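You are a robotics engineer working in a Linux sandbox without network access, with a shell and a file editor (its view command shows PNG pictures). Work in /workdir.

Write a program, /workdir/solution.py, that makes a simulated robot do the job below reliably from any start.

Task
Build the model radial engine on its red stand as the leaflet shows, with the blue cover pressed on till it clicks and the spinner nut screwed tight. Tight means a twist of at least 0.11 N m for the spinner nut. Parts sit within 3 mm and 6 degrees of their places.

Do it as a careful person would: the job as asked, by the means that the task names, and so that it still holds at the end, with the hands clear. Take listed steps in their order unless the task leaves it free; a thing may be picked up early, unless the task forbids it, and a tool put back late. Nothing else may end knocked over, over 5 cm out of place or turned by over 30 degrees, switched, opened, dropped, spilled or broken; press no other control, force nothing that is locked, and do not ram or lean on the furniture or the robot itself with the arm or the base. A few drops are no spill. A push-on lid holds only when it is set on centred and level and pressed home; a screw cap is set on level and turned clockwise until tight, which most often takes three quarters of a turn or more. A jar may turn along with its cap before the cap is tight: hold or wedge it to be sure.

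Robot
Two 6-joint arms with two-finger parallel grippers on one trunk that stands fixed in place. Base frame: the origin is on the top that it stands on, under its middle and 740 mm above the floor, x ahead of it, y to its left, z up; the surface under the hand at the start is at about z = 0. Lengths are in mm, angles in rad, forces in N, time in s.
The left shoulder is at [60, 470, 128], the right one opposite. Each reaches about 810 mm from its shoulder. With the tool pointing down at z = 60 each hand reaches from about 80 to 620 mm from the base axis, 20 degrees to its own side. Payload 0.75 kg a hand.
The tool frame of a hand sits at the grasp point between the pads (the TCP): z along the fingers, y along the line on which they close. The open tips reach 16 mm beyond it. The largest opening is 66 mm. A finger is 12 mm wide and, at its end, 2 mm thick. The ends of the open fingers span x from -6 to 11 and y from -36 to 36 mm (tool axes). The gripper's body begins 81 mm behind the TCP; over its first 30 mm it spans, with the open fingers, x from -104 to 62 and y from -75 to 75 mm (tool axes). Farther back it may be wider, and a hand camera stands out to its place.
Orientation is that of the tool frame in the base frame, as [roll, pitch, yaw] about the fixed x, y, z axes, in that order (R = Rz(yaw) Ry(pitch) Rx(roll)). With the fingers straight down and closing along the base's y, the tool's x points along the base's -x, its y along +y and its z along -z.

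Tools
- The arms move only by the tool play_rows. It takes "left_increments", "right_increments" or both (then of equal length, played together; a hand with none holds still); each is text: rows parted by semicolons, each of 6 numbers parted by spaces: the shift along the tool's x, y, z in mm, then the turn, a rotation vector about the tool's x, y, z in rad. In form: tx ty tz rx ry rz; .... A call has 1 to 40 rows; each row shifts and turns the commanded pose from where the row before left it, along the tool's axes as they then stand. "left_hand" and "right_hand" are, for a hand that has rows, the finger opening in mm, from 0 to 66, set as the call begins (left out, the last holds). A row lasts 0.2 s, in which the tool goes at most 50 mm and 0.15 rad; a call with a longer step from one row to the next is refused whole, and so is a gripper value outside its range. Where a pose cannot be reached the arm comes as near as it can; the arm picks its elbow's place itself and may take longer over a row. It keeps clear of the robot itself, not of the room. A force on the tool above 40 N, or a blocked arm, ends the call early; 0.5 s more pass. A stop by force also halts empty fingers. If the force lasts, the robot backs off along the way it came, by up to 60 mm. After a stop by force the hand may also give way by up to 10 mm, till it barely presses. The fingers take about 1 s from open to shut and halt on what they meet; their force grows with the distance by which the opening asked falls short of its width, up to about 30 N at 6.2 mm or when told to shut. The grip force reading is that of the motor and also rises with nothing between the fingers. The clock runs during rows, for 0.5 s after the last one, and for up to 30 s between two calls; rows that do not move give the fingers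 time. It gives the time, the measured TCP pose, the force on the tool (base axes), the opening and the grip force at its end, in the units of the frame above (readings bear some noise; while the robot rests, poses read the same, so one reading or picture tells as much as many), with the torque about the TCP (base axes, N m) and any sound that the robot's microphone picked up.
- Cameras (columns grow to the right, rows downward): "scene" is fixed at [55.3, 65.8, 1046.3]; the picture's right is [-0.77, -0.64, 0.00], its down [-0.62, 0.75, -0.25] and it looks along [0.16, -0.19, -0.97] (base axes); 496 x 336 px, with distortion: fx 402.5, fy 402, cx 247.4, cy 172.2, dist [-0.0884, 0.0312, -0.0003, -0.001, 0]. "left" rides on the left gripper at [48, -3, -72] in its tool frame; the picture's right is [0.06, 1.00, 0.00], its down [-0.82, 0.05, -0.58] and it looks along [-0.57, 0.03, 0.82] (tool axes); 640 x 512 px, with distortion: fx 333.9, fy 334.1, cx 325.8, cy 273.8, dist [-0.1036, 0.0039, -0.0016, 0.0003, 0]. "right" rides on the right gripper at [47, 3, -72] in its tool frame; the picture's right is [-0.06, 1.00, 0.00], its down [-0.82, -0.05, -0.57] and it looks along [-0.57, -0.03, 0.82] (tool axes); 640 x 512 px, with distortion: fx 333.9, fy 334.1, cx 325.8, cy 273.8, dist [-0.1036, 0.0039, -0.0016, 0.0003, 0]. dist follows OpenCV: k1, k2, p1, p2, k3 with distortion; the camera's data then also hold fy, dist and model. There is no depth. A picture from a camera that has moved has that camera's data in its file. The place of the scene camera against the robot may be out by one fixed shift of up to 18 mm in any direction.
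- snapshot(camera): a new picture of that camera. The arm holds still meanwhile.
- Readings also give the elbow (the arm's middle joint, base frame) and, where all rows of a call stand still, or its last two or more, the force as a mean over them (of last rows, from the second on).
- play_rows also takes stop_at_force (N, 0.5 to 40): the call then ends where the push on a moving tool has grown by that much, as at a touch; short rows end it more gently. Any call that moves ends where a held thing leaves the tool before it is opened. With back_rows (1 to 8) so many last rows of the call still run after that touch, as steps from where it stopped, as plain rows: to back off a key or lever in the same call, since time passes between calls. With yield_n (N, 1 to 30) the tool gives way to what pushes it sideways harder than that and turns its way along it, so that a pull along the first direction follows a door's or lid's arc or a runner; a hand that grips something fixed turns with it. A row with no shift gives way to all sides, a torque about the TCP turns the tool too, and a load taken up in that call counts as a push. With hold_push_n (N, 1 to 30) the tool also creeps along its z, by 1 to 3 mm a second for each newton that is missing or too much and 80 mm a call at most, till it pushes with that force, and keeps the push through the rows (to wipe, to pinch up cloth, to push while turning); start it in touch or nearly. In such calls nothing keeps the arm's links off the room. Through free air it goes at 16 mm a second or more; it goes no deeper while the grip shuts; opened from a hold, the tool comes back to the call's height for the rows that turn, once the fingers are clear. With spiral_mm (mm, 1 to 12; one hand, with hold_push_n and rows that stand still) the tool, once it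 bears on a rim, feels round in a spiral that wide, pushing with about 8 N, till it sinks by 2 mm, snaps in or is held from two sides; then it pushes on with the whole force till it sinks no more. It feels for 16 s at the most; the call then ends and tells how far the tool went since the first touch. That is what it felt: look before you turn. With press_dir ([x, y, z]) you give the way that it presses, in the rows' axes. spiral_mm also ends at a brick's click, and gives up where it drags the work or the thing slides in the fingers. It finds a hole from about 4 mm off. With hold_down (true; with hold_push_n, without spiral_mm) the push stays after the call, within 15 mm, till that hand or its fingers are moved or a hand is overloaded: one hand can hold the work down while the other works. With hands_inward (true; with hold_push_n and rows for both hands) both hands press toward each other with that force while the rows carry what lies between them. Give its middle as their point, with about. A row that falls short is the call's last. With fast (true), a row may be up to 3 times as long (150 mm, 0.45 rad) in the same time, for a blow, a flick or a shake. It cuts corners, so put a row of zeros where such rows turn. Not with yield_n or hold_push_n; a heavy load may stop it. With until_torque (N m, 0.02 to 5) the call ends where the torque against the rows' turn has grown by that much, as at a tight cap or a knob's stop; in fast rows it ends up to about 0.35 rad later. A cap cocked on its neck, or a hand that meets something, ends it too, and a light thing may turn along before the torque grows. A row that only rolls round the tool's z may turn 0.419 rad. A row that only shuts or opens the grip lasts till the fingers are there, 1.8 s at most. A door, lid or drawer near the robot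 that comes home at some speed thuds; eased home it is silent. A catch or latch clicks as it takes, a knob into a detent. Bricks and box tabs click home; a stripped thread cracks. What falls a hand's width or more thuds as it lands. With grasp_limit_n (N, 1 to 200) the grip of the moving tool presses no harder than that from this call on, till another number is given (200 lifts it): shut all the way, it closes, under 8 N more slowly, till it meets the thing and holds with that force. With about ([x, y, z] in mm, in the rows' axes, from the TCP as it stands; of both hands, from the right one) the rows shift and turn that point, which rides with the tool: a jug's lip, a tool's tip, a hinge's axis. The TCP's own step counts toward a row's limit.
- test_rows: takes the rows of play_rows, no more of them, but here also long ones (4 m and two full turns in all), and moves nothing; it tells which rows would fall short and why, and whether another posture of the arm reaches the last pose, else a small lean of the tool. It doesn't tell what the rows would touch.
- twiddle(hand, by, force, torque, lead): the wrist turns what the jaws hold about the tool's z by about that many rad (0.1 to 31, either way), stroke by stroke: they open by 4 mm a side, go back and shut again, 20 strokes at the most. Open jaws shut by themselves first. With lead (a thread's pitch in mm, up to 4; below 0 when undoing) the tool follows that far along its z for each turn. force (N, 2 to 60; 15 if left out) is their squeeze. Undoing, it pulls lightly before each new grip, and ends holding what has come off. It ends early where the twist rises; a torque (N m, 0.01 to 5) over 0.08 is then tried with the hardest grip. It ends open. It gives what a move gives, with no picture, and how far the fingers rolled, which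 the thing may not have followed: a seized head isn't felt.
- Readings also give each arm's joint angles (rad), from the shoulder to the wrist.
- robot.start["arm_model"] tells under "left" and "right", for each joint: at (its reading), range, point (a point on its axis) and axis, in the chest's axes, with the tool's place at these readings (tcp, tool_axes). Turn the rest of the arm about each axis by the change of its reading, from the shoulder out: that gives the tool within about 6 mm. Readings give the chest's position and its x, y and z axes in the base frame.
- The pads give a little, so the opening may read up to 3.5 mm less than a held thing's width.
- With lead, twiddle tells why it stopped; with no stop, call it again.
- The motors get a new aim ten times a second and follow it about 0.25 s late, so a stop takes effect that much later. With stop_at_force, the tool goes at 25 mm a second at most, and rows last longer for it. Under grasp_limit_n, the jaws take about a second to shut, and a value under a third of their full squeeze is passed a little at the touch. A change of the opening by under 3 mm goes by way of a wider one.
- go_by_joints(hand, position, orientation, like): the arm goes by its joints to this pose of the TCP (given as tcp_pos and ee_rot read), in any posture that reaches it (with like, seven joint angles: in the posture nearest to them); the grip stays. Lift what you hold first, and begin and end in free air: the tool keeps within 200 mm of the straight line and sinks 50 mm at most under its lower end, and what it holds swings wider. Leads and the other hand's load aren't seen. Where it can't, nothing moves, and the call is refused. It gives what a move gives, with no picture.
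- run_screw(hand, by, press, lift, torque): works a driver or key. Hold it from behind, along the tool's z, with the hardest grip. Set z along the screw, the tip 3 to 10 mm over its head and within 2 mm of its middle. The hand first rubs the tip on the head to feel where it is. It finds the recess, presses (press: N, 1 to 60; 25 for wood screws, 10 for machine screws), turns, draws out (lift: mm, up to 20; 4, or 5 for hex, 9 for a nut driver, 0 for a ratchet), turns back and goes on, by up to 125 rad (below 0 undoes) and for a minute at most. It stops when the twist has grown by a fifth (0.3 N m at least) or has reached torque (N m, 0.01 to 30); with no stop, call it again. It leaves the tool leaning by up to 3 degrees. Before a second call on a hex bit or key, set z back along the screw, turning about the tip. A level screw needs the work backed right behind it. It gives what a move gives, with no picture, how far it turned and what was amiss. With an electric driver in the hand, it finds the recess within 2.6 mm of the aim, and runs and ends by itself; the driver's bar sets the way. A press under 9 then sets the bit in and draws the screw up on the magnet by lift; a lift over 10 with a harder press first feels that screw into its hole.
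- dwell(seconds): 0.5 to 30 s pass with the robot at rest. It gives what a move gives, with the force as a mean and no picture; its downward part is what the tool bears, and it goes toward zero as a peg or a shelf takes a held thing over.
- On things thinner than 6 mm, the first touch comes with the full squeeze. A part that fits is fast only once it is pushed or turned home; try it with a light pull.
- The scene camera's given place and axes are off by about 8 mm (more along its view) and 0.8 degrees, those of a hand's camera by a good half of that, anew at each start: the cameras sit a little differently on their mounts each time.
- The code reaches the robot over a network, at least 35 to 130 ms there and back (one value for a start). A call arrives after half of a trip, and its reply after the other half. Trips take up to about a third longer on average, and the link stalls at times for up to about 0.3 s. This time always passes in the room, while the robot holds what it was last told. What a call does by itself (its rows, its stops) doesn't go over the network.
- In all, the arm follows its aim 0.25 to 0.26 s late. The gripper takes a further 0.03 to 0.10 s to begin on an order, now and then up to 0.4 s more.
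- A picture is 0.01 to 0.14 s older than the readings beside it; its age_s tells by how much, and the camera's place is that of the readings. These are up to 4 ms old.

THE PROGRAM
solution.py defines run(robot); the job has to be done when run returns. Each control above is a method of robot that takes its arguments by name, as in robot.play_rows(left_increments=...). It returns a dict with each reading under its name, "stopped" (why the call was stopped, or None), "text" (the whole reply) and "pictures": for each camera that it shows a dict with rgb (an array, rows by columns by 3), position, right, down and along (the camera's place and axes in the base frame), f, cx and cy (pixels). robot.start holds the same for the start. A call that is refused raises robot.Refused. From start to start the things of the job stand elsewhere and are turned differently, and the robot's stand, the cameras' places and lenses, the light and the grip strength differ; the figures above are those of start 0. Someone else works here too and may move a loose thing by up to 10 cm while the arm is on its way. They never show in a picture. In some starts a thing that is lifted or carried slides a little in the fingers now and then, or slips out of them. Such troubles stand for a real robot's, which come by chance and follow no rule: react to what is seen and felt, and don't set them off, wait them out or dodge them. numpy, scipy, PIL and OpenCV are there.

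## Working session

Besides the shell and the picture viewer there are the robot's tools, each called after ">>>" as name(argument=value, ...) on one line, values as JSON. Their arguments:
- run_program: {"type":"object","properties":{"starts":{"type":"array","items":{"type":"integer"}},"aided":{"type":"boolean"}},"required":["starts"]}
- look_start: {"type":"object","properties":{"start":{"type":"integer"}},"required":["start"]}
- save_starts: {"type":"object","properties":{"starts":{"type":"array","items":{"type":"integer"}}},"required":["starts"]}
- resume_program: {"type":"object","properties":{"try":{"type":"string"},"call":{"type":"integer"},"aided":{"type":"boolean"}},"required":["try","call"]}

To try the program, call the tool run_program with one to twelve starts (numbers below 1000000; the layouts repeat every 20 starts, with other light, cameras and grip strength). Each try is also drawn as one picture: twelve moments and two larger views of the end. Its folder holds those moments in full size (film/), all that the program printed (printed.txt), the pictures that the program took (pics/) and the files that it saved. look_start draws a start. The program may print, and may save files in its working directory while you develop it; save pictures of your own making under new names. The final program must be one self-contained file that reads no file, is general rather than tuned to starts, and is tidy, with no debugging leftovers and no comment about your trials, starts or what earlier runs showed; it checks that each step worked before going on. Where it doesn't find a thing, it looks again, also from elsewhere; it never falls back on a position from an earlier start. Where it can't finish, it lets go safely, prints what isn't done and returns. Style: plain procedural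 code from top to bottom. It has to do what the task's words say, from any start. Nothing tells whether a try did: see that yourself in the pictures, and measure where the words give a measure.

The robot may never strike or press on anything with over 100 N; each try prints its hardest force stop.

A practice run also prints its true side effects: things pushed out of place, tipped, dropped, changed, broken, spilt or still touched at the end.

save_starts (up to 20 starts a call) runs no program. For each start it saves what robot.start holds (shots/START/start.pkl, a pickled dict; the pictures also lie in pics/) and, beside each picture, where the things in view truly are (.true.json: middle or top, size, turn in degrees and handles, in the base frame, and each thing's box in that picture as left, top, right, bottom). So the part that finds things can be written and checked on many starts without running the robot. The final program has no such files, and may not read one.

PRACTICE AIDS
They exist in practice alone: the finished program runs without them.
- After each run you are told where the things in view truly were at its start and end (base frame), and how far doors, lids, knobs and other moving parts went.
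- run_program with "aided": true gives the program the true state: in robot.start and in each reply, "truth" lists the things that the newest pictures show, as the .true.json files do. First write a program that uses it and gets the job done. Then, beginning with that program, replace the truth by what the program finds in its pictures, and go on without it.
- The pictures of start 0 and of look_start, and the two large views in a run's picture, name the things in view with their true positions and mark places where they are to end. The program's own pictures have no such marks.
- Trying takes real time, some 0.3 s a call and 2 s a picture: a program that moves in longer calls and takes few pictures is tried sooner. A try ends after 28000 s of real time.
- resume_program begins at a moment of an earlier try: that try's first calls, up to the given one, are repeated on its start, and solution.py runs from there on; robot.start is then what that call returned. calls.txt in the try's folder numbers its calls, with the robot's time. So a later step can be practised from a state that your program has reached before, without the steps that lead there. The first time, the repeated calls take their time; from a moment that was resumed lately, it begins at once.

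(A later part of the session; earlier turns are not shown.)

```bash
cd /workdir/src; cat 25_world.py 30_camera.py 40_fit.py
```

```text
# ---------------------------------------------------------------- keeping clear

MAT = 11.
BOARD = np.array([[-178., -280.], [102., 280.]])
LEAFLET_FOOT, LEAFLET_SPAN, LEAFLET_LEAN = 118., 225., 26 * DEG
POLE_RADIUS = 48.


def off_board(X):
    """Signed distance from the board's outline."""
    d = np.abs(X[..., :2] - BOARD.mean(0)) - np.diff(BOARD, axis=0)[0] / 2
    return norm(np.maximum(d, 0)) + np.minimum(d.max(-1), 0)


def above_ground(X):
    out, up = off_board(X), X[..., 2] - MAT
    return np.minimum(X[..., 2], np.where((out > 0) & (up > 0), np.hypot(out, up), np.maximum(out, up)))


def off_furniture(X, stand):
    """Distance from the leaflet behind the board, the robot's pole and the arms' bases."""
    x, y, z = np.moveaxis(X, -1, 0)
    leaflet = np.maximum((LEAFLET_FOOT - x) * np.cos(LEAFLET_LEAN) + z * np.sin(LEAFLET_LEAN), np.abs(y) - LEAFLET_SPAN)
    pole = np.hypot(x + stand[0], y + stand[1]) - POLE_RADIUS + np.clip(z - 50, 0, 12)
    r = np.hypot(x + stand[0] - SHOULDER[0], np.abs(y + stand[1]) - SHOULDER[1])
    return np.minimum.reduce([leaflet, pole, np.maximum(r - 102, z - 20), np.maximum(r - 62, z - 175)])


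def off_things(X, but=()):
    """Distance from points to the nearest thing that isn't in a hand."""
    d = np.full(X.shape[:-1], FAR)
    for thing in S.things:
        if thing.pose is not None and not thing.held and not any(thing is other for other in but):
            near = norm(X - thing.pose[:3, 3]) < thing.kind.radius + FAR
            if near.any():
                d[near] = np.minimum(d[near], distance_to(thing.kind, apply(inv(thing.pose), X[near])))
    return d


def on_stand(thing):
    return norm(thing.pose[:2, 3] - S.engine.pose[:2, 3]) < STAND_RADIUS


def fingers(width):
    one = S.finger + [0, width / 2, 0]
    return np.vstack([one, one * [1, -1, 1]])


def clearance(arm, T, width, load=None, but=()):
    """Least distance of the hand and its load from everything, for each tool pose in T. The ground counts as nearer, for its pegs."""
    points = [fingers(width), S.body]
    if load:
        points.append(apply(load.in_hand, load.kind.skin[::len(load.kind.skin) // 300 + 1]))
    X = apply(T, np.vstack(points))
    height = above_ground(X)
    return np.minimum.reduce([height, 3 + height / 4, off_furniture(X, arm.stand), off_things(X, but)]).min(-1)


def within_reach(arm, T, q):
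    return in_range(q) & (q[..., 2] > .6) & (np.abs(q[..., 5]) < 2.75) & ((T[..., 1, 3] + arm.stand[1]) * arm.side > -190)


def free_way(arm, a, b, width, care):
    """Whether the hand stays clear between two postures; near them it may be as close to things as it is there."""
    T = tool_at(arm, [a] + between(arm, a, b, 12, .1))
    ends = clearance(arm, T[[0, -1]], width, arm.load)
    moved = np.r_[0, np.cumsum(norm(np.diff(apply(T, [(0, 0, 16), (-80, 0, -90)]), axis=0)).max(1))]
    margin = np.minimum(12 * care, np.minimum(ends[0] + .2 * care * moved, ends[1] + .2 * care * (moved[-1] - moved)) - 1.5)
    return all(np.all(clearance(arm, T[k::4], width, arm.load) >= margin[k::4]) for k in range(min(4, len(T))))


def outlets(arm, q, width, care):
    """A posture, and the roomy ones that it leads to by raising the arm, drawing it in or swinging it aside."""
    steps = np.array([(0, -.05, 0), (0, -.11, 0), (0, -.2, 0), (0, -.35, 0), (0, -.25, .2), (0, -.5, .35), (0, -.75, .5),
                      (0, -.1, -.25), (.15, -.15, 0), (-.15, -.15, 0)])
    return [q] + [p for p in q + np.c_[steps, 0 * steps] if np.all(p[1:3] > LOWEST[1:3]) and p[2] < HIGHEST[2]
                  and clearance(arm, tool_at(arm, p), width, arm.load) > 10 * care and free_way(arm, q, p, width, care)]


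def route(arm, goal, width):
    """Postures on a free way to goal; None if there is none."""
    if free_way(arm, arm.q, goal, width, 1):
        return [arm.q, goal]
    for care in (1, .4):
        ways = [[arm.q, a, b, goal] for b, a in product(outlets(arm, goal, width, care), outlets(arm, arm.q, width, care))]
        for way in sorted(ways, key=lambda way: norm(np.diff(way, axis=0)[:, :3]).sum()):
            if free_way(arm, way[1], way[2], width, care):
                return way
    return None


def travel(arm, goal, grip=None):
    """Go through free air to the joint angles of goal."""
    for _ in range(3):
        if not arm.aim_known:
            inch(arm, np.zeros(6))
        stops = route(arm, goal, arm.width if grip is None else max(grip, arm.width))
        if stops is None:
            raise Trouble('no free way for the %s hand' % arm.name)
        pace = (22., .1) if arm.load else (36., .125)
        path = [q for a, b in zip(stops, stops[1:]) if np.any(a != b) for q in between(arm, a, b, *pace)]
        if follow(arm, path or [goal], grip, 1):
            return
    raise Trouble('the %s arm was stopped on its way' % arm.name)


# ---------------------------------------------------------------- pictures and the mat's grid

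GRID = np.array([2., 0.])
STAND_RADIUS, STAND_TOP = 70., 23.


def camera_pose(picture):
    u, _, vt = np.linalg.svd(np.array([picture['right'], picture['down'], picture['along']], float).T)
    return pose(u @ vt, picture['position'])


def project(pic, X, camera=None):
    Y = apply(inv(pic.camera if camera is None else camera), X)
    depth = np.maximum(Y[..., 2], 1e-3)
    x, y = Y[..., 0] / depth, Y[..., 1] / depth
    k1, k2, p1, p2 = pic.dist[:4]
    r2 = np.minimum(x * x + y * y, 3.)
    g = 1 + k1 * r2 + k2 * r2 * r2
    xy = np.stack([x * g + 2 * p1 * x * y + p2 * (r2 + 2 * x * x), y * g + p1 * (r2 + 2 * y * y) + 2 * p2 * x * y], -1)
    return np.clip(xy * np.diag(pic.K)[:2] + pic.K[:2, 2], -5e3, 5e3)


def rays(pic, uv):
    xy = cv2.undistortPointsIter(np.float64(uv).reshape(-1, 1, 2), pic.K, pic.dist, None, None, (3, 20, 1e-7))
    return np.c_[xy.reshape(-1, 2), np.ones(len(xy))]


def sample(image, uv, outside=0):
    """Values of an image at pixel positions of any shape."""
    flat = np.float32(uv).reshape(-1, 2)
    padded = np.pad(flat, ((0, 256 - len(flat) % 256), (0, 0))).reshape(-1, 256, 2)
    values = cv2.remap(image, padded, None, cv2.INTER_LINEAR, borderValue=(outside,) * 4)
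    return values.reshape((-1,) + image.shape[2:])[:len(flat)].reshape(uv.shape[:-1] + image.shape[2:])


def green(pic):
    """Mask of the mat's colour."""
    r, g, b = cv2.split(cv2.GaussianBlur(np.float32(pic.rgb), (0, 0), 1.5) + 4)
    return np.float32((g > 1.22 * r) & (g > 1.04 * b) & (b > .55 * g) & (g > 16))


def grid_lines(pic):
    """Rays to points on the mat's lines, and the normals of the planes through camera and line."""
    G = cv2.GaussianBlur(np.log(pic.rgb @ np.float32([.4, .35, .25]) + 8), (0, 0), 1.1)
    gx, gy = cv2.Sobel(G, -1, 1, 0, scale=1 / 8), cv2.Sobel(G, -1, 0, 1, scale=1 / 8)
    xx, xy, yy = [cv2.GaussianBlur(cv2.Sobel(G, -1, a, b, scale=1 / 4), (0, 0), .6) for a, b in ((2, 0), (1, 1), (0, 2))]
    spread = np.hypot((xx - yy) / 2, xy)
    ridge = spread - (xx + yy) / 2
    a = .5 * np.arctan2(-2 * xy, yy - xx)
    nx, ny = np.cos(a), np.sin(a)
    t = (gx * nx + gy * ny) / np.maximum(ridge, 1e-6)
    ok = (cv2.erode(green(pic), np.ones((7, 7))) > 0) & (np.abs(t) < .55) & (ridge > 0) & (spread > .33 * ridge)
    if ok.sum() < 300:
        return None
    ok &= ridge > max(np.percentile(ridge[ok], 45), .004)
    v, u = [i[::ok.sum() // 3500 + 1] for i in np.nonzero(ok)]
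    if len(u) < 150:
        return None
    c2, s2 = [cv2.GaussianBlur(m * spread * (ridge > 0), (0, 0), 2.2)[v, u] for m in (yy - xx, -2 * xy)]
    a = .5 * np.arctan2(s2, c2)
    uv = np.c_[u + (t * nx)[v, u], v + (t * ny)[v, u]]
    r = rays(pic, uv)
    return r, unit(np.cross(r, rays(pic, uv + np.c_[-np.sin(a), np.cos(a)])))


def lock_on_grid(r, axis, camera, span):
    """Fit the camera so that each ray meets a line of the 10 mm grid, from a small patch outwards."""
    index, height = np.arange(len(r)), camera[2, 3] - MAT
    D = r @ camera[:3, :3].T
    G = D[:, :2] / -D[:, 2:]
    away = norm(G - G[np.argmin(norm(G - np.median(G, 0)))]) * height
    patch = max(np.percentile(away, 20), 25)
    near = np.exp(-(away / patch) ** 2)
    heights = height + np.arange(-span, span + .1)
    Z = np.array([np.exp(.2j * np.pi * np.outer(heights, G[axis == a, a])) @ near[axis == a] for a in (0, 1)])
    best = np.argmax(np.abs(Z).sum(0))
    first = T = pose(camera[:3, :3], np.r_[GRID - np.angle(Z[:, best]) * 5 / np.pi, heights[best] + MAT])
    for grow, soft in zip((.8, .8, 1, 1.2, 1.5, 2, 2.5, 3.5, 5, 9, 9, 9), (2, 1.5, 1.5, 1.5, 1.5, 1.2, 1.2, 1, .8, .6, .5, .4)):
        D = r @ T[:3, :3].T
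        depth = (MAT - T[2, 3]) / np.minimum(D[:, 2], -.05)
        V = D * depth[:, None]
        e = wrap(T[axis, 3] + V[index, axis] - GRID[axis], 10)
        A = np.eye(3)[axis]
        A[:, 2] = -V[index, axis] / V[:, 2]
        J = np.c_[A, np.cross(V, A)]
        blur = norm(A) * depth / 150
        W = np.exp(-(away / patch / grow) ** 2) / (1 + (e / soft / np.maximum(blur, .8)) ** 2) ** 2 / blur ** 2
        P = np.diag([.01, .01, .01, 1e4, 1e4, 1e4]) / grow ** 2
        H = (J.T * W) @ J + P
        T = nudged(T, -np.linalg.solve(H, (J.T * W) @ e + P @ difference(T, first)))
    T[:2, 3] += 10 * np.round((camera - T)[:2, 3] / 10)
    return Bag(camera=T, share=np.mean(np.abs(e) < np.clip(.5 * blur, .5, 1.2)), weight=H / .6 ** 2)


def camera_from_grid(pic, rough):
    """Camera pose from the mat's lines, but for whole squares; None where they don't tell it."""
    lines = grid_lines(pic)
    if lines is None:
        return None
    r, normals = lines
    T = pic.camera
    for soft in (.15, .1, .06, .05, .04, .04, 0) if rough else (0,):
        N = normals @ T[:3, :3].T
        along = (np.abs(N[:, 1]) < np.abs(N[:, 0])).astype(int)
        e = N[np.arange(len(N)), along]
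        if soft:
            J, W = np.cross(N, np.eye(3)[along]), 1 / (1 + (e / soft) ** 2) ** 2
            w = np.linalg.solve((J.T * W) @ J + .3 * np.eye(3), (J.T * W) @ e + .3 * difference(T, pic.camera)[3:])
            T = nudged(T, np.r_[0, 0, 0, -w])
    keep = (np.abs(e) < .17) & (r @ T[2, :3] < -.3)
    if min(np.sum(keep & (along == 0)), np.sum(keep & (along == 1))) < 80:
        return None
    best = None
    for w in [np.zeros(3)] + (list(np.r_[np.eye(3), -np.eye(3)] * .03) if rough else []):
        fit = lock_on_grid(r[keep], 1 - along[keep], nudged(T, np.r_[0, 0, 0, w]), 35 if rough else 4)
        best = fit if best is None or fit.share > best.share else best
        if best.share > .8:
            break
    return best if best.share > .62 else None


def squares_off(pic, camera, reach):
    """By how many mm, in whole squares, the mat lies off along x and y, and how plainly; below 0 if it fits nowhere."""
    x, y = np.mgrid[-211.25 - reach:140 + reach:2.5, -311.25 - reach:312 + reach:2.5]
    X = np.stack([x, y, np.full(x.shape, MAT)], -1)
    to, uv = camera[:3, 3] - X, project(pic, X, camera)
    votes = (sample(green(pic), uv) - .5) * (sample(pic.free, uv) > 0) * (unit(to)[..., 2] > .5)
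    behind_stand = np.minimum(norm(X[..., :2]), norm((X + to * (STAND_TOP - MAT - 2) / to[..., 2:])[..., :2])) < STAND_RADIUS
    cut = slice(int(reach / 2.5), -int(reach / 2.5))
    mat = ((off_board(X) < 0) & ~behind_stand)[cut, cut]
    score = cv2.matchTemplate(np.float32(votes), np.float32(mat), cv2.TM_CCORR)[::4, ::4]
    best = np.array(np.unravel_index(score.argmax(), score.shape))
    leads = np.array([np.diff(np.sort(score.max(axis))[-2:])[0] for axis in (1, 0)])
    squares = (best * 10. - reach) * (leads > 10)
    stray = np.sum((votes > 0) & (off_board(X - np.r_[squares, 0]) > 4)) / (np.sum(votes > 0) + 1)
    dbg('squares', squares, leads.round(), round(stray, 3))  # DBG
    return squares, leads * (stray < .008) - (stray >= .008)


def past_fingers(arm, width):
    """Mask of the pixels that the fingers leave free."""
    free = np.ones(arm.lens.size, np.uint8)
    for points in np.split(fingers(width), 2):
        points = points[apply(inv(arm.mount), points)[:, 2] > 8]
        cv2.fillConvexPoly(free, cv2.convexHull(np.int32(project(arm.lens, points, arm.mount))), 0)
    return cv2.erode(free, np.ones((7, 7)))


def snapshot(arm):
    """A picture of a hand's camera, placed by the arm's model."""
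    call('dwell', seconds=.5)
    picture = call('snapshot', camera=arm.name)['pictures'][arm.name]
    pic = Bag(rgb=np.uint8(picture['rgb']), K=arm.lens.K, dist=arm.lens.dist, q=arm.q, width=arm.width)
    place_by_model(arm, pic)
    keep(arm, pic)  # DBG
    return pic


def place_by_model(arm, pic):
    arm.drift = np.zeros(6)
    pic.camera, pic.mount, pic.free = tool_at(arm, pic.q) @ arm.mount, arm.mount, past_fingers(arm, pic.width)


def place_by_grid(arm, pic):
    """Correct a picture's camera pose by the grid, and with it the arm's model nearby."""
    fit = camera_from_grid(pic, False)
    if fit:
        d = difference(fit.camera, pic.camera)
        d = np.linalg.solve(fit.weight + np.diag(1 / np.array([1, 1, 1, .004, .004, .004]) ** 2), fit.weight @ d)
        pic.grid = np.r_[d[:3], d[3:] / DEG]  # DBG
        if norm(d[:3]) < 4.5 and norm(d[3:]) < 1.5 * DEG:
            pic.camera = nudged(pic.camera, d)
            arm.drift = np.clip(joints_for(arm, pic.camera @ inv(arm.mount)) - pic.q, -.06, .06)


def look(arm):
    pic = snapshot(arm)
    place_by_grid(arm, pic)
    develop(arm, pic)
    return pic


# ---------------------------------------------------------------- fitting shapes to pictures

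def in_the_open(kind, X, eye):
    """Which points this shape does not hide from the eye; all in the shape's frame."""
    steps = np.r_[1.2:8:.9, 8:min(2 * kind.radius, 110):1.8]
    return distance_to(kind, X[:, None] + unit(eye - X)[:, None] * steps[:, None]).min(1) > -.35


def outline(kind, eye, count):
    """Points on the edges that show from eye, and for each the way across it, square to the line of sight."""
    X, along, a, b = np.moveaxis(kind.edges, 1, 0)
    ray = unit(eye - X)
    fa, fb = np.sum(a * ray, 1), np.sum(b * ray, 1)
    across = np.cross(along, ray)
    sharp = np.sum(a * b, 1) < .8
    shows = (fa * fb <= 0) | (sharp & (np.minimum(fa, fb) > .12))
    if kind.paints[0] == 'brass':  # seen at a slant, polished walls mirror what is behind them
        shows = np.where(sharp, np.maximum(fa, fb) > .35, shows)
    i = np.nonzero(shows & (norm(across) > .35))[0]
    i = i[np.linspace(0, len(i) - 1, min(len(i), int(1.5 * count))).astype(int)]
    i = i[in_the_open(kind, X[i], eye)]
    return X[i], unit(across[i]) * np.sign(np.sum(across[i] * (a + b)[i], 1))[:, None]


def unobstructed(pic, X, thing, among):
    """Which points lie in the picture, hidden neither by the fingers nor by other things."""
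    eye = pic.camera[:3, 3]
    shown = sample(pic.free, project(pic, X)) > 0
    if thing.held:
        in_picture = sample(pic.names + 1, project(pic, X)) > 0
        shown |= in_picture & (np.abs(apply(pic.mount @ inv(pic.camera), X)[:, 1]) < pic.width / 2 - .3)
    for other in among:
        if other is not thing and other.pose is not None:
            Y, e = apply(inv(other.pose), X), apply(inv(other.pose), eye)
            ray = unit(e - Y)
            t = np.maximum(-np.sum(Y * ray, 1), 0)
            i = np.nonzero(shown & (norm(Y + ray * t[:, None]) < other.kind.radius))[0]
            steps = np.maximum(t[i, None] + np.arange(-other.kind.radius, other.kind.radius, 2), 2)
            shown[i] = distance_to(other.kind, Y[i, None] + ray[i, None] * steps[..., None]).min(1, initial=FAR) > 0
    return shown


def edge_profiles(thing, T, pic, reach, count, among):
    """For points of the outline: how strong an edge the picture has at each half pixel across it."""
    eye = pic.camera[:3, 3]
    X, across = outline(thing.kind, apply(inv(T), eye), count)
    X, across = apply(T, X), across @ T[:3, :3].T
    shown = unobstructed(pic, X, thing, among)
    X, across = X[shown], across[shown]
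    uv = project(pic, X)
    step = project(pic, X + .1 * across) - uv
    along = unit(project(pic, X + .1 * np.cross(across, unit(eye - X))) - uv)
    normal = along[:, ::-1] * [1, -1]
    size = np.sum(step * normal, 1) * 10
    at = uv[:, None] + normal[:, None] * np.arange(-reach - 1, reach + 1.1, .5)[:, None]
    values = sum(sample(pic.tones, at + along[:, None] * side) for side in (-1.5, 0, 1.5)) / 3
    inside = np.all((at > 2) & (at < np.array(pic.free.shape[::-1]) - 3), -1)
    change = norm(values[:, 3:-1] - values[:, 1:-3]) * inside[:, 2:-2] / (values.mean((1, 2))[:, None] + 20)
    return X, across / np.maximum(np.abs(size), .01)[:, None], np.where((size < 0)[:, None], change[:, ::-1], change)


def edge_peaks(change):
    """Where each profile has its edges, to a fraction of a pixel, and how much each counts."""
    before, here, after = change[:, :-2], change[:, 1:-1], change[:, 2:]
    bulge = np.maximum(2 * here - before - after, 1e-6)
    places = (np.arange(here.shape[1]) - here.shape[1] // 2 + np.clip((after - before) / bulge / 2, -.5, .5)) / 2
    strength = np.maximum(here - .025, 0)
    return places, (here >= before) & (here > after), strength / (strength + .15) * here / (change.max(1, keepdims=True) + .02)


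def fit_shape(thing, T, pictures, prior, stages=(7, 4, 2.5), count=260, among=None, riders=()):
    """The pose near T at which the outline of the thing, and of those that ride on it, lies on edges.
    prior(T) gives further residuals."""
    for reach in stages:
        shapes = [(thing, T, count)] + [(rider, T @ inv(thing.pose) @ rider.pose, count // 6) for rider in riders]
        lines = [edge_profiles(one, U, pic, np.ceil(reach), n, S.things if among is None else among)
                 for one, U, n in shapes for pic in pictures]
        X, across, change = [np.concatenate(parts) for parts in zip(*lines)]
        if len(X) < 12:
            return Bag(pose=T, match=0., points=0, weight=np.zeros((6, 6)))
        places, peak, strength = edge_peaks(change)
        J = np.c_[across, np.cross(X - T[:3, 3], across)] / np.sum(across ** 2, 1)[:, None]
        r = prior(T)
        P = np.array([prior(nudged(T, d)) - r for d in np.eye(6) * 1e-4]).T * 1e4
        d = np.zeros(6)
        for width in np.geomspace(.5 * reach, max(.18 * reach, .6), 8):
            off = places - (J @ d)[:, None]
            pull = peak * strength * np.exp(-.5 * (off / width) ** 2)
            total = pull.sum(1)
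            W = total / (total + .08) / (4 * width ** 2)
            H = (J.T * W) @ J + P.T @ P
            d += np.linalg.solve(H, (J.T * W) @ (np.sum(pull * off, 1) / (total + 1e-9)) - P.T @ (r + P @ d))
        T = nudged(T, d)
    return Bag(pose=T, match=np.mean(total / (total + .15)), points=len(X), weight=H)


def near(T, mm, degrees, axes=np.eye(4)):
    """A prior that ties a pose to T, within so much along and about the given axes."""
    scale = np.r_[np.broadcast_to(mm, 3), np.broadcast_to(degrees, 3) * DEG]
    return lambda U: (difference(U, T).reshape(2, 3) @ axes[:3, :3]).ravel() / scale
```

```bash
cd /workdir/src; cat 50_find.py 55_survey.py
```

```text
# ---------------------------------------------------------------- finding the parts

MAT_COLOUR = np.float32([62, 95, 76])
COLOURS = dict(  # log of red over green, of blue over green and of brightness: middle, then spread
    mat=[(-.41, -.22, 4.2), (.07, .05, .4)], table=[(.15, -.29, 4.95), (.04, .05, .35)], blue=[(-.15, .12, 4.6), (.08, .06, .5)],
    grey=[(.02, -.04, 4.8), (.05, .06, .45)], black=[(.03, -.08, 3.3), (.12, .1, .45)], brass=[(.15, -1.2, 4.2), (.17, .4, .8)],
    orange=[(.46, -.48, 4.5), (.08, .15, .35)], red=[(.55, -.08, 4.1), (.15, .06, .4)])
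LOOKS = dict(steel=dict(grey=1, black=.6, table=.1, mat=.1), shiny=dict(grey=1, black=.8, table=.8, mat=.8), black=dict(black=1, grey=.75),
             blue=dict(blue=1, grey=.2), red=dict(red=1),
             brass=dict(brass=1, grey=.25, orange=.2), copper=dict(orange=1, red=.3), wood=dict(orange=1, brass=.3, red=.2))


def develop(arm, pic):
    """Even out the camera's colour cast by the mat's green, and name the colour of each pixel."""
    pic.tones = cv2.GaussianBlur(np.float32(pic.rgb), (0, 0), .6) * np.float32(MAT_COLOUR / arm.green)
    del pic.rgb
    r, g, b = cv2.split(np.log(cv2.GaussianBlur(pic.tones, (0, 0), .7) + 3))
    features = r - g, b - g, (r + g + b) / 3
    cost = [3.5 * np.log1p(sum(((f - m) / s) ** 2 for f, m, s in zip(features, *colour)) / 4) + np.log(np.prod(colour[1])).item()
            for colour in COLOURS.values()]
    pic.names = np.uint8(np.where(pic.free > 0, np.argmin(cost, 0), len(COLOURS)))


def colour_at(pic, X):
    """The index into COLOURS of what shows at each point; one beyond the last where nothing does."""
    u, v = np.moveaxis(np.int32(project(pic, X) + 1.5) - 1, -1, 0)
    rows, columns = pic.names.shape
    inside = (u >= 0) & (u < columns) & (v >= 0) & (v < rows)
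    return np.where(inside, pic.names[v * inside, u * inside], len(COLOURS))


def likeness(paints, unseen):
    return np.array([[LOOKS[paint].get(name, 0) for name in COLOURS] + [unseen] for paint in paints], np.float32)


def colour_match(kind, T, pictures, count=150):
    """For each pose in T: how much of the shape's face has its own colours in the pictures."""
    pick = slice(0, None, len(kind.skin) // count + 1)
    X, normals = apply(T, kind.skin[pick]), kind.normals[pick] @ np.swapaxes(T[..., :3, :3], -1, -2)
    table, total, weights = likeness(kind.paints[pick], .3), 0, 0
    for pic in pictures:
        to, names = pic.camera[:3, 3] - X, colour_at(pic, X)
        weight = np.maximum(np.sum(normals * to, -1), 0) / norm(to) ** 3 * np.where(names < len(COLOURS), 1, .3)
        total, weights = total + np.sum(weight * table[np.arange(len(table)), names], -1), weights + weight.sum(-1)
    return total / weights


def ground_height(X):
    return np.where(off_board(X) < 0, MAT, 0.)


def rested(kind, T):
    """The pose that a shape comes to when it is let down at T onto table and board."""
    points = np.vstack([kind.skin[::len(kind.skin) // 200 + 1], kind.corners]) - kind.middle
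    T = T @ shift(*kind.middle)
    tips = np.c_[np.zeros((9, 3)), np.vstack([np.zeros(3), circle(2.5 * DEG, 0, 8)])]
    for _ in range(18):
        options = nudged(T, tips)
        X = apply(options, points)
        options[:, 2, 3] += (ground_height(X) - X[..., 2]).max(1)
        best = np.argmin(options[:, 2, 3] + .05 * (np.arange(9) > 0))
        T = options[best]
        if best == 0:
            break
    return T @ shift(*-kind.middle)


def best_views(pictures, X, count=3):
    """The pictures that show the points X best."""
    def merit(pic):
        to = pic.camera[:3, 3] - X.mean(0)
        return np.mean(colour_at(pic, X) < len(COLOURS)) ** 2 * unit(to)[2] / norm(to)

    ranked = sorted(pictures, key=merit, reverse=True)[:count]
    return [pic for pic in ranked if merit(pic) > max(.4 * merit(ranked[0]), 5e-4)]


def spots_for(kind, pictures, places, cell=2.):
    """Where the pictures, laid flat, show a patch of this kind's colour and outline: position and heading, best first."""
    low, high = places.min(0) - kind.radius, places.max(0) + kind.radius
    X = np.stack(np.meshgrid(np.arange(low[0], high[0], cell), np.arange(low[1], high[1], cell), [0.], indexing='ij'), -1)[:, :, 0]
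    plain = kind.paints != 'shiny'
    top = kind.skin[plain & (kind.normals[:, 2] > .5)]
    X[..., 2] = ground_height(X) * 1.3 + np.median(top[:, 2]) - kind.skin[:, 2].min()
    table, total, weights = likeness(set(kind.paints[plain]), 0).max(0), 0, 1e-6
    for pic in pictures:
        to, names = pic.camera[:3, 3] - X, colour_at(pic, X)
        weight = (names < len(COLOURS)) * unit(to)[..., 2] ** 4 / norm(to) ** 2 * 1e5
        total, weights = total + weight * table[names], weights + weight
    flat = np.float32(total / (weights + .03))
    half, headings, scores = int(kind.radius / cell) + 6, np.arange(kind.headings) * np.pi / kind.headings, []
    for angle in headings:
        patch = np.zeros((2 * half + 1,) * 2, np.uint8)
        patch[tuple(np.int32(apply(turn(z=angle), kind.skin[plain & (kind.normals[:, 2] > -.5)] - kind.middle)[:, :2] / cell + half + .5).T)] = 1
        patch = cv2.morphologyEx(patch, cv2.MORPH_CLOSE, np.ones((2, 2)))
        halo = cv2.dilate(patch, np.ones((11, 11))) - cv2.dilate(patch, np.ones((3, 3)))
        scores.append(cv2.filter2D(flat, -1, patch / patch.sum() - halo / halo.sum()))
    score = np.max(scores, 0)
    peaks = np.argwhere((score == cv2.dilate(score, np.ones((13, 13)))) & (score > .1))
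    spots = [Bag(at=X[i, j], heading=headings[np.argmax([s[i, j] for s in scores])], score=score[i, j]) for i, j in peaks]
    return sorted((s for s in spots if norm(places[:, :2] - s.at[:2]).min() < 30), key=lambda s: -s.score)


def levelled(kind, T):
    """T laid flat if it nearly is, and on the ground if it nearly is; also whether it lies flat."""
    ups = np.array([T[:3, :3] @ lie[2, :3] for lie in kind.lies + kind.odd_lies])
    up = ups[np.argmax(ups[:, 2])]
    flat = up[2] > np.cos(6 * DEG)
    if flat:
        T = nudged(T @ shift(*kind.middle), np.r_[0, 0, 0, np.cross(up, UP)]) @ shift(*-kind.middle)
    X = apply(T, np.vstack([kind.skin, kind.corners]))
    gap = above_ground(X).min()
    return shift(z=-gap * (abs(gap) < 3.5)) @ T, flat


def judged(thing, T, pictures, prior, stages=(7, 4, 2.5)):
    fit = fit_shape(thing, T, pictures, prior, stages)
    fit.colour = colour_match(thing.kind, fit.pose, pictures, 400)
    fit.score = fit.match * fit.colour ** .5
    fit.good = fit.match > (.33 if {'shiny', 'brass'} & set(thing.kind.paints) else .42) and fit.colour > .42
    return fit


def pose_at(thing, spot, pictures, lies):
    """The best fit of a thing near a spot, whichever way it lies."""
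    kind, fits = thing.kind, []
    for lie in lies:
        T = shift(*spot.at) @ turn(z=spot.heading) @ lie @ shift(*-kind.middle)
        for size in (1, .4):
            T = rested(kind, T)
            jolts = RANDOM.normal(size=(200, 6)) * [4, 4, 0, 0, 0, 5 / kind.radius] * size
            jolts[:, 2] = RANDOM.choice([0, 7], 200) * (off_board(spot.at) < 0)
            options = nudged(T, jolts)
            T = options[np.argsort(colour_match(kind, options, pictures))[-8:]].mean(0)
            T[:3, :3] = Rotation.from_matrix(T[:3, :3]).as_matrix()
        sway = 12 if kind.headings > 1 else 6
        fit = judged(thing, T, pictures, near(T, 4, (sway, sway, 10)))
        sunk = -above_ground(apply(fit.pose, kind.corners)).min()
        fit.score -= .02 * max(sunk - 2, 0) + .01 * max(-sunk - 10, 0)
        fits.append(fit)
    return max(fits, key=lambda fit: fit.score)


def find(things, pictures, places, odd=False):
    """Give poses to lost things of one kind, as far as the pictures show such things at places not yet taken."""
    kind, fits = things[0].kind, []
    spots = [s for s in spots_for(kind, pictures, places)
             if off_furniture(s.at, S.arms[0].stand) > 3 and off_things(s.at[None])[0] > 2 and norm(s.at[:2]) > 60]
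    for spot in spots[:len(things) + 3]:
        views = best_views(pictures, spot.at + kind.skin[::50] - kind.middle)
        if views and spot.score > .3:
            fit = pose_at(things[0], spot, views, kind.lies + kind.odd_lies * odd)
            dbg('  spot', kind.name, spot.at, '%.2f %.2f %.2f' % (spot.score, fit.match, fit.colour), told(fit.pose))  # DBG
            fits += [(fit.score * spot.score, fit.pose)] * int(fit.good)
    things = list(things)
    for _, T in sorted(fits, key=lambda fit: -fit[0]):
        if things and np.mean(off_things(apply(T, kind.skin)) < -1) < .05:
            things.pop().pose = levelled(kind, T)[0]


def edge_match(thing, T, pic, blur):
    """For each pose in T, all near the thing's own: how well its outline lies on edges that are within blur pixels."""
    X, across = outline(thing.kind, apply(inv(thing.pose), pic.camera[:3, 3]), 90)
    shown = unobstructed(pic, apply(thing.pose, X), thing, S.things)
    if shown.sum() < 8:
        return np.ones(len(T))
    uv = project(pic, apply(T, X[shown]))
    step = blur * unit(project(pic, apply(T, (X + .1 * across)[shown])) - uv)
    inner, outer = sample(pic.tones, uv - step), sample(pic.tones, uv + step)
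    change = norm(outer - inner) / ((inner + outer).mean(-1) / 2 + 20) * (np.minimum(inner, outer).max(-1) > 0)
    return np.mean(change / (change + .3), -1)


def refit(thing, pic, mm, degrees, axes=np.eye(4), pivot=None):
    """The best fit in one picture near the pose that the thing is thought to have. It may have shifted by about
    mm along the given axes, and turned by about degrees round a pivot in its own frame."""
    pivot = shift(*(thing.kind.middle if pivot is None else pivot))
    prior = near(thing.pose @ pivot, mm, degrees, axes)
    scale = np.r_[np.broadcast_to(mm, 3), np.broadcast_to(degrees, 3) * DEG]

    def jolted(d):
        return nudged(thing.pose @ pivot, ((d * scale).reshape(-1, 2, 3) @ axes[:3, :3].T).reshape(-1, 6)) @ inv(pivot)

    jolts = RANDOM.normal(size=(900, 6)) * RANDOM.uniform(.4, 1.6, (900, 1))
    for blur, size in ((4, .35), (3, .2), (2, 0)):
        T = jolted(jolts)
        merit = edge_match(thing, T, pic, blur) * colour_match(thing.kind, T, [pic], 80) - .001 * norm(jolts) ** 2
        best = jolts[np.argsort(-merit)]
        jolts = np.vstack([best[:30], np.repeat(best[:30], 15, 0) + RANDOM.normal(size=(450, 6)) * size])
    starts = [np.zeros(6)]
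    for d in best[:60]:
        if len(starts) < 5 and norm(np.array(starts) - d).min() > .8:
            starts.append(d)

    def best_fit(poses):
        fits = [judged(thing, T, [pic], lambda U: prior(U @ pivot), (5, 3.5, 2.5)) for T in poses]
        return max(fits, key=lambda fit: fit.score - .002 * np.sum(prior(fit.pose @ pivot) ** 2))

    fit = best_fit(jolted(np.array(starts)))
    if fit.points:
        sizes, ways = np.linalg.eigh(fit.weight * np.outer(*[np.repeat([1, 1 / thing.kind.radius], 3)] * 2))
        vague = ways.T[:2] * np.repeat([1, 1 / thing.kind.radius], 3)
        fit = best_fit(nudged(fit.pose, np.array([(0, 0), (2, 0), (-2, 0), (0, 1.5), (0, -1.5)]) @ vague))
    return fit


# ---------------------------------------------------------------- calibration

MODEL_GUESS = np.r_[np.zeros(6), .015, 350, 0, 0, np.zeros(8)]
MODEL_SPREAD = np.r_[.03, .015, .015, .06, .04, .04, .008, 150, 150, 1.5, 4, 4, 5, .005, .005, .005, .004, .007]


def set_model(arm, x):
    arm.model = x
    arm.zero, arm.flex, arm.stand = x[:6], x[6], x[7:10]
    arm.mount = nudged(arm.given_mount, x[10:16])
    arm.base = shift(*arm.shoulder - arm.stand) @ turn(*x[16:]) @ shift(*-arm.shoulder)


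def whitener(weight, least):
    return np.linalg.inv(np.linalg.cholesky(np.linalg.inv(weight) + np.diag(np.square(least))))


def fit_model(arm):
    """Joint zeros, flex, the stand's place and the camera's seat, from the measured camera poses."""
    q = np.array([s.q for s in arm.sightings])
    seen = np.array([s.camera for s in arm.sightings])
    whiten = np.array([whitener(s.weight, np.r_[np.where(s.sure, .4, 30), .4, .0015, .0015, .0015]) for s in arm.sightings])

    def misfit(x):
        set_model(arm, x)
        tips = arm.tips.whiten @ difference(arm.mount @ arm.tips.pose, np.eye(4)) if arm.tips else []
        return np.r_[(whiten @ difference(seen, tool_at(arm, q) @ arm.mount)[..., None]).ravel(), tips, (x - MODEL_GUESS) / MODEL_SPREAD]

    arm.drift = np.zeros(6)
    fit = least_squares(misfit, arm.model, x_scale=MODEL_SPREAD, loss='soft_l1', f_scale=2., max_nfev=40)
    misfit(fit.x)
    if arm.tips: dbg(arm.name, 'misfit', np.sqrt(np.mean(fit.fun[:6 * len(q) + 6].reshape(-1, 6) ** 2, axis=1)).round(1), 'zero', arm.zero / DEG, 'stand', arm.stand, 'mount', arm.model[10:13])  # DBG


def learn_from(arm, pic):
    """Measure a picture's camera pose from the mat, and fit the arm's model to it. False if the mat doesn't tell it."""
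    first = len(arm.sightings) < 3
    fit = camera_from_grid(pic, first)
    if fit is None or fit.share < .75:
        return False
    for reach in (200, 20) if first else (20,):
        squares, leads = squares_off(pic, fit.camera, reach)
        fit.camera = shift(*-squares) @ fit.camera
    if leads.min() < 10 * first:
        return False
    colour = np.median(pic.rgb[green(pic) * pic.free > 0], 0)
    arm.sightings.append(Bag(q=pic.q, camera=fit.camera, weight=fit.weight, sure=leads > 45, colour=colour))
    arm.green = np.median([s.colour for s in arm.sightings], 0)
    fit_model(arm)
    return True


def learn_fingertips(arm, pictures):
    """Pin the camera's seat down by the open fingers, which stand out in the mean of many pictures."""
    mean = Bag(rgb=sum(np.float32(pic.rgb) for pic in pictures) / len(pictures), K=arm.lens.K, dist=arm.lens.dist,
               camera=arm.mount, free=np.ones(arm.lens.size, np.uint8))
    develop(arm, mean)
    fit = fit_shape(Bag(kind=S.kinds.fingertips, held=False), np.eye(4), [mean], near(np.eye(4), 2, 1), (12, 7, 4, 2.5), among=[])
    dbg('tips', difference(fit.pose, np.eye(4)) / [1, 1, 1, DEG, DEG, DEG], round(fit.match, 2), fit.points)  # DBG
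    if fit.match > .3:
        arm.tips = Bag(pose=inv(arm.mount) @ fit.pose, whiten=whitener(fit.weight, [.1, .1, .1, .004, .02, .003]))
        fit_model(arm)


# ---------------------------------------------------------------- looking around

SIGHT = np.array([-np.sin(17 * DEG), 0, np.cos(17 * DEG)])
STANCES = np.array([upright(yaw * DEG, lean * DEG) @ turn(x=roll * DEG)
                    for yaw in range(0, 360, 20) for lean in (-20, -5, 10, 25) for roll in (-20, 0, 20)])


def viewpoints(arm, target, distance):
    """Joint angles at which the hand's camera sees target from that far, clear of the fingers."""
    T = STANCES.copy()
    T[:, :3, 3] = target - T[:, :3, :3] @ (arm.mount[:3, 3] + distance * SIGHT)
    q = joints_for(arm, T)
    return q[within_reach(arm, T, q)]


def novelty(q, earlier):
    return np.min([norm((q - e) * [1, 1, 1, 1, 1, .4]) for e in earlier] + [np.full(len(q), 1.2)], 0)


def go_to_best(arm, options, merit):
    """Travel to the best of many joint angles that is free. False if none is."""
    for q in options[np.argsort(-merit)][:60]:
        if clearance(arm, tool_at(arm, q), OPEN) > 10 and route(arm, q, OPEN):
            travel(arm, q, OPEN)
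            return True
    return False


def covered(arm, camera, places):
    """Which places a camera sees well, or each of many cameras."""
    to = camera[..., None, :3, 3] - places
    free = sample(past_fingers(arm, OPEN), project(arm.lens, places, camera)) > 0
    engine = norm(places[:, :2] + to[..., :2] * (45 / to[..., 2:])) < 50
    return free & ~engine & (norm(to) < 420) & (unit(to)[..., 2] > .68)


def survey(arm, places, pictures, take, distance=300):
    """Add pictures until nearly every place is in two of them."""
    for _ in range(9):
        seen = sum((covered(arm, pic.camera, places) for pic in pictures), np.zeros(len(places)))
        want = np.maximum(2 - seen, 0) ** 2
        if want.sum() <= .1 * len(places):
            break
        options = np.vstack([viewpoints(arm, target, distance) for target in RANDOM.choice(places, 8, p=want / want.sum())])
        gain = covered(arm, tool_at(arm, options) @ arm.mount, places) @ want
        merit = gain * (.3 + novelty(options, [pic.q for pic in pictures])) / (8 + norm(options - arm.q))
        if not gain.any() or not go_to_best(arm, options, merit):
            break
        pictures.append(take(arm))
    return pictures


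def work_area(arm):
    """Places on this arm's half of the table."""
    x, y = np.meshgrid(np.arange(70, 580, 25.), np.arange(-20, 430, 25.) * arm.side)
    X = np.c_[x.ravel(), y.ravel(), np.full(x.size, 15.)] - arm.stand
    return X[(off_furniture(X, arm.stand) > 10) & (norm(X[:, :2]) > STAND_RADIUS)]


def study(arm):
    pic = snapshot(arm)
    learn_from(arm, pic)
    return pic


def get_bearings(arm):
    """Calibrate an arm on the mat while it looks over its half of the table. Gives the pictures."""
    pictures, tried = [], []
    while len(pictures) < 3:
        options = viewpoints(arm, [0, 15 * arm.side, STAND_TOP], 310)
        merit = novelty(options, tried) - .15 * norm(options - arm.q) - .8 * tilt(tool_at(arm, options))
        if len(tried) == 9 or not go_to_best(arm, options, merit):
            raise Trouble('the %s camera does not find the red stand on its mat' % arm.name)
        tried.append(arm.q)
        pic = snapshot(arm)
        if learn_from(arm, pic):
            pictures.append(pic)
    learn_fingertips(arm, survey(arm, work_area(arm), pictures, study))
    for pic in pictures:
        place_by_model(arm, pic)
        place_by_grid(arm, pic)
        develop(arm, pic)
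    return pictures


def take_turn(arm):
    """Get the other arm out of the way."""
    for other in S.arms:
        if other is not arm and norm(other.q - other.home) > .15:
            travel(other, other.home)


def take_stock():
    """Calibrate both arms and find the parts."""
    pictures = []
    for arm in S.arms:
        take_turn(arm)
        pictures += get_bearings(arm)
    places = np.vstack([work_area(arm) for arm in S.arms])
    for name in ('exhaust', 'propeller', 'cover', 'ignition', 'cylinder', 'nut', 'housing', 'spacer'):
        find(S.parts[name], pictures, places)
    S.views = [Bag(camera=pic.camera, K=pic.K, dist=pic.dist, names=pic.names) for pic in pictures]


def search(thing):
    """Look for a part: first around where it was last, then all over the table."""
    for reach in (130, np.inf) if thing.last is not None else (np.inf,):
        middle = np.zeros(3) if thing.last is None else thing.last
        for arm in sorted(S.arms, key=lambda arm: norm(arm.shoulder - arm.stand - middle)):
            places = work_area(arm)
            places = places[norm((places - middle)[:, :2]) < reach]
            if thing.pose is None and len(places):
                take_turn(arm)
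                pictures = survey(arm, places, [], look, 260)
                if pictures:
                    find([thing], pictures, places, odd=True)
    if thing.pose is None:
        raise Trouble('the %s is nowhere to be seen' % thing.kind.name)


def lose(thing):
    thing.last, thing.pose, thing.held, thing.failed = thing.pose[:3, 3], None, False, []
```

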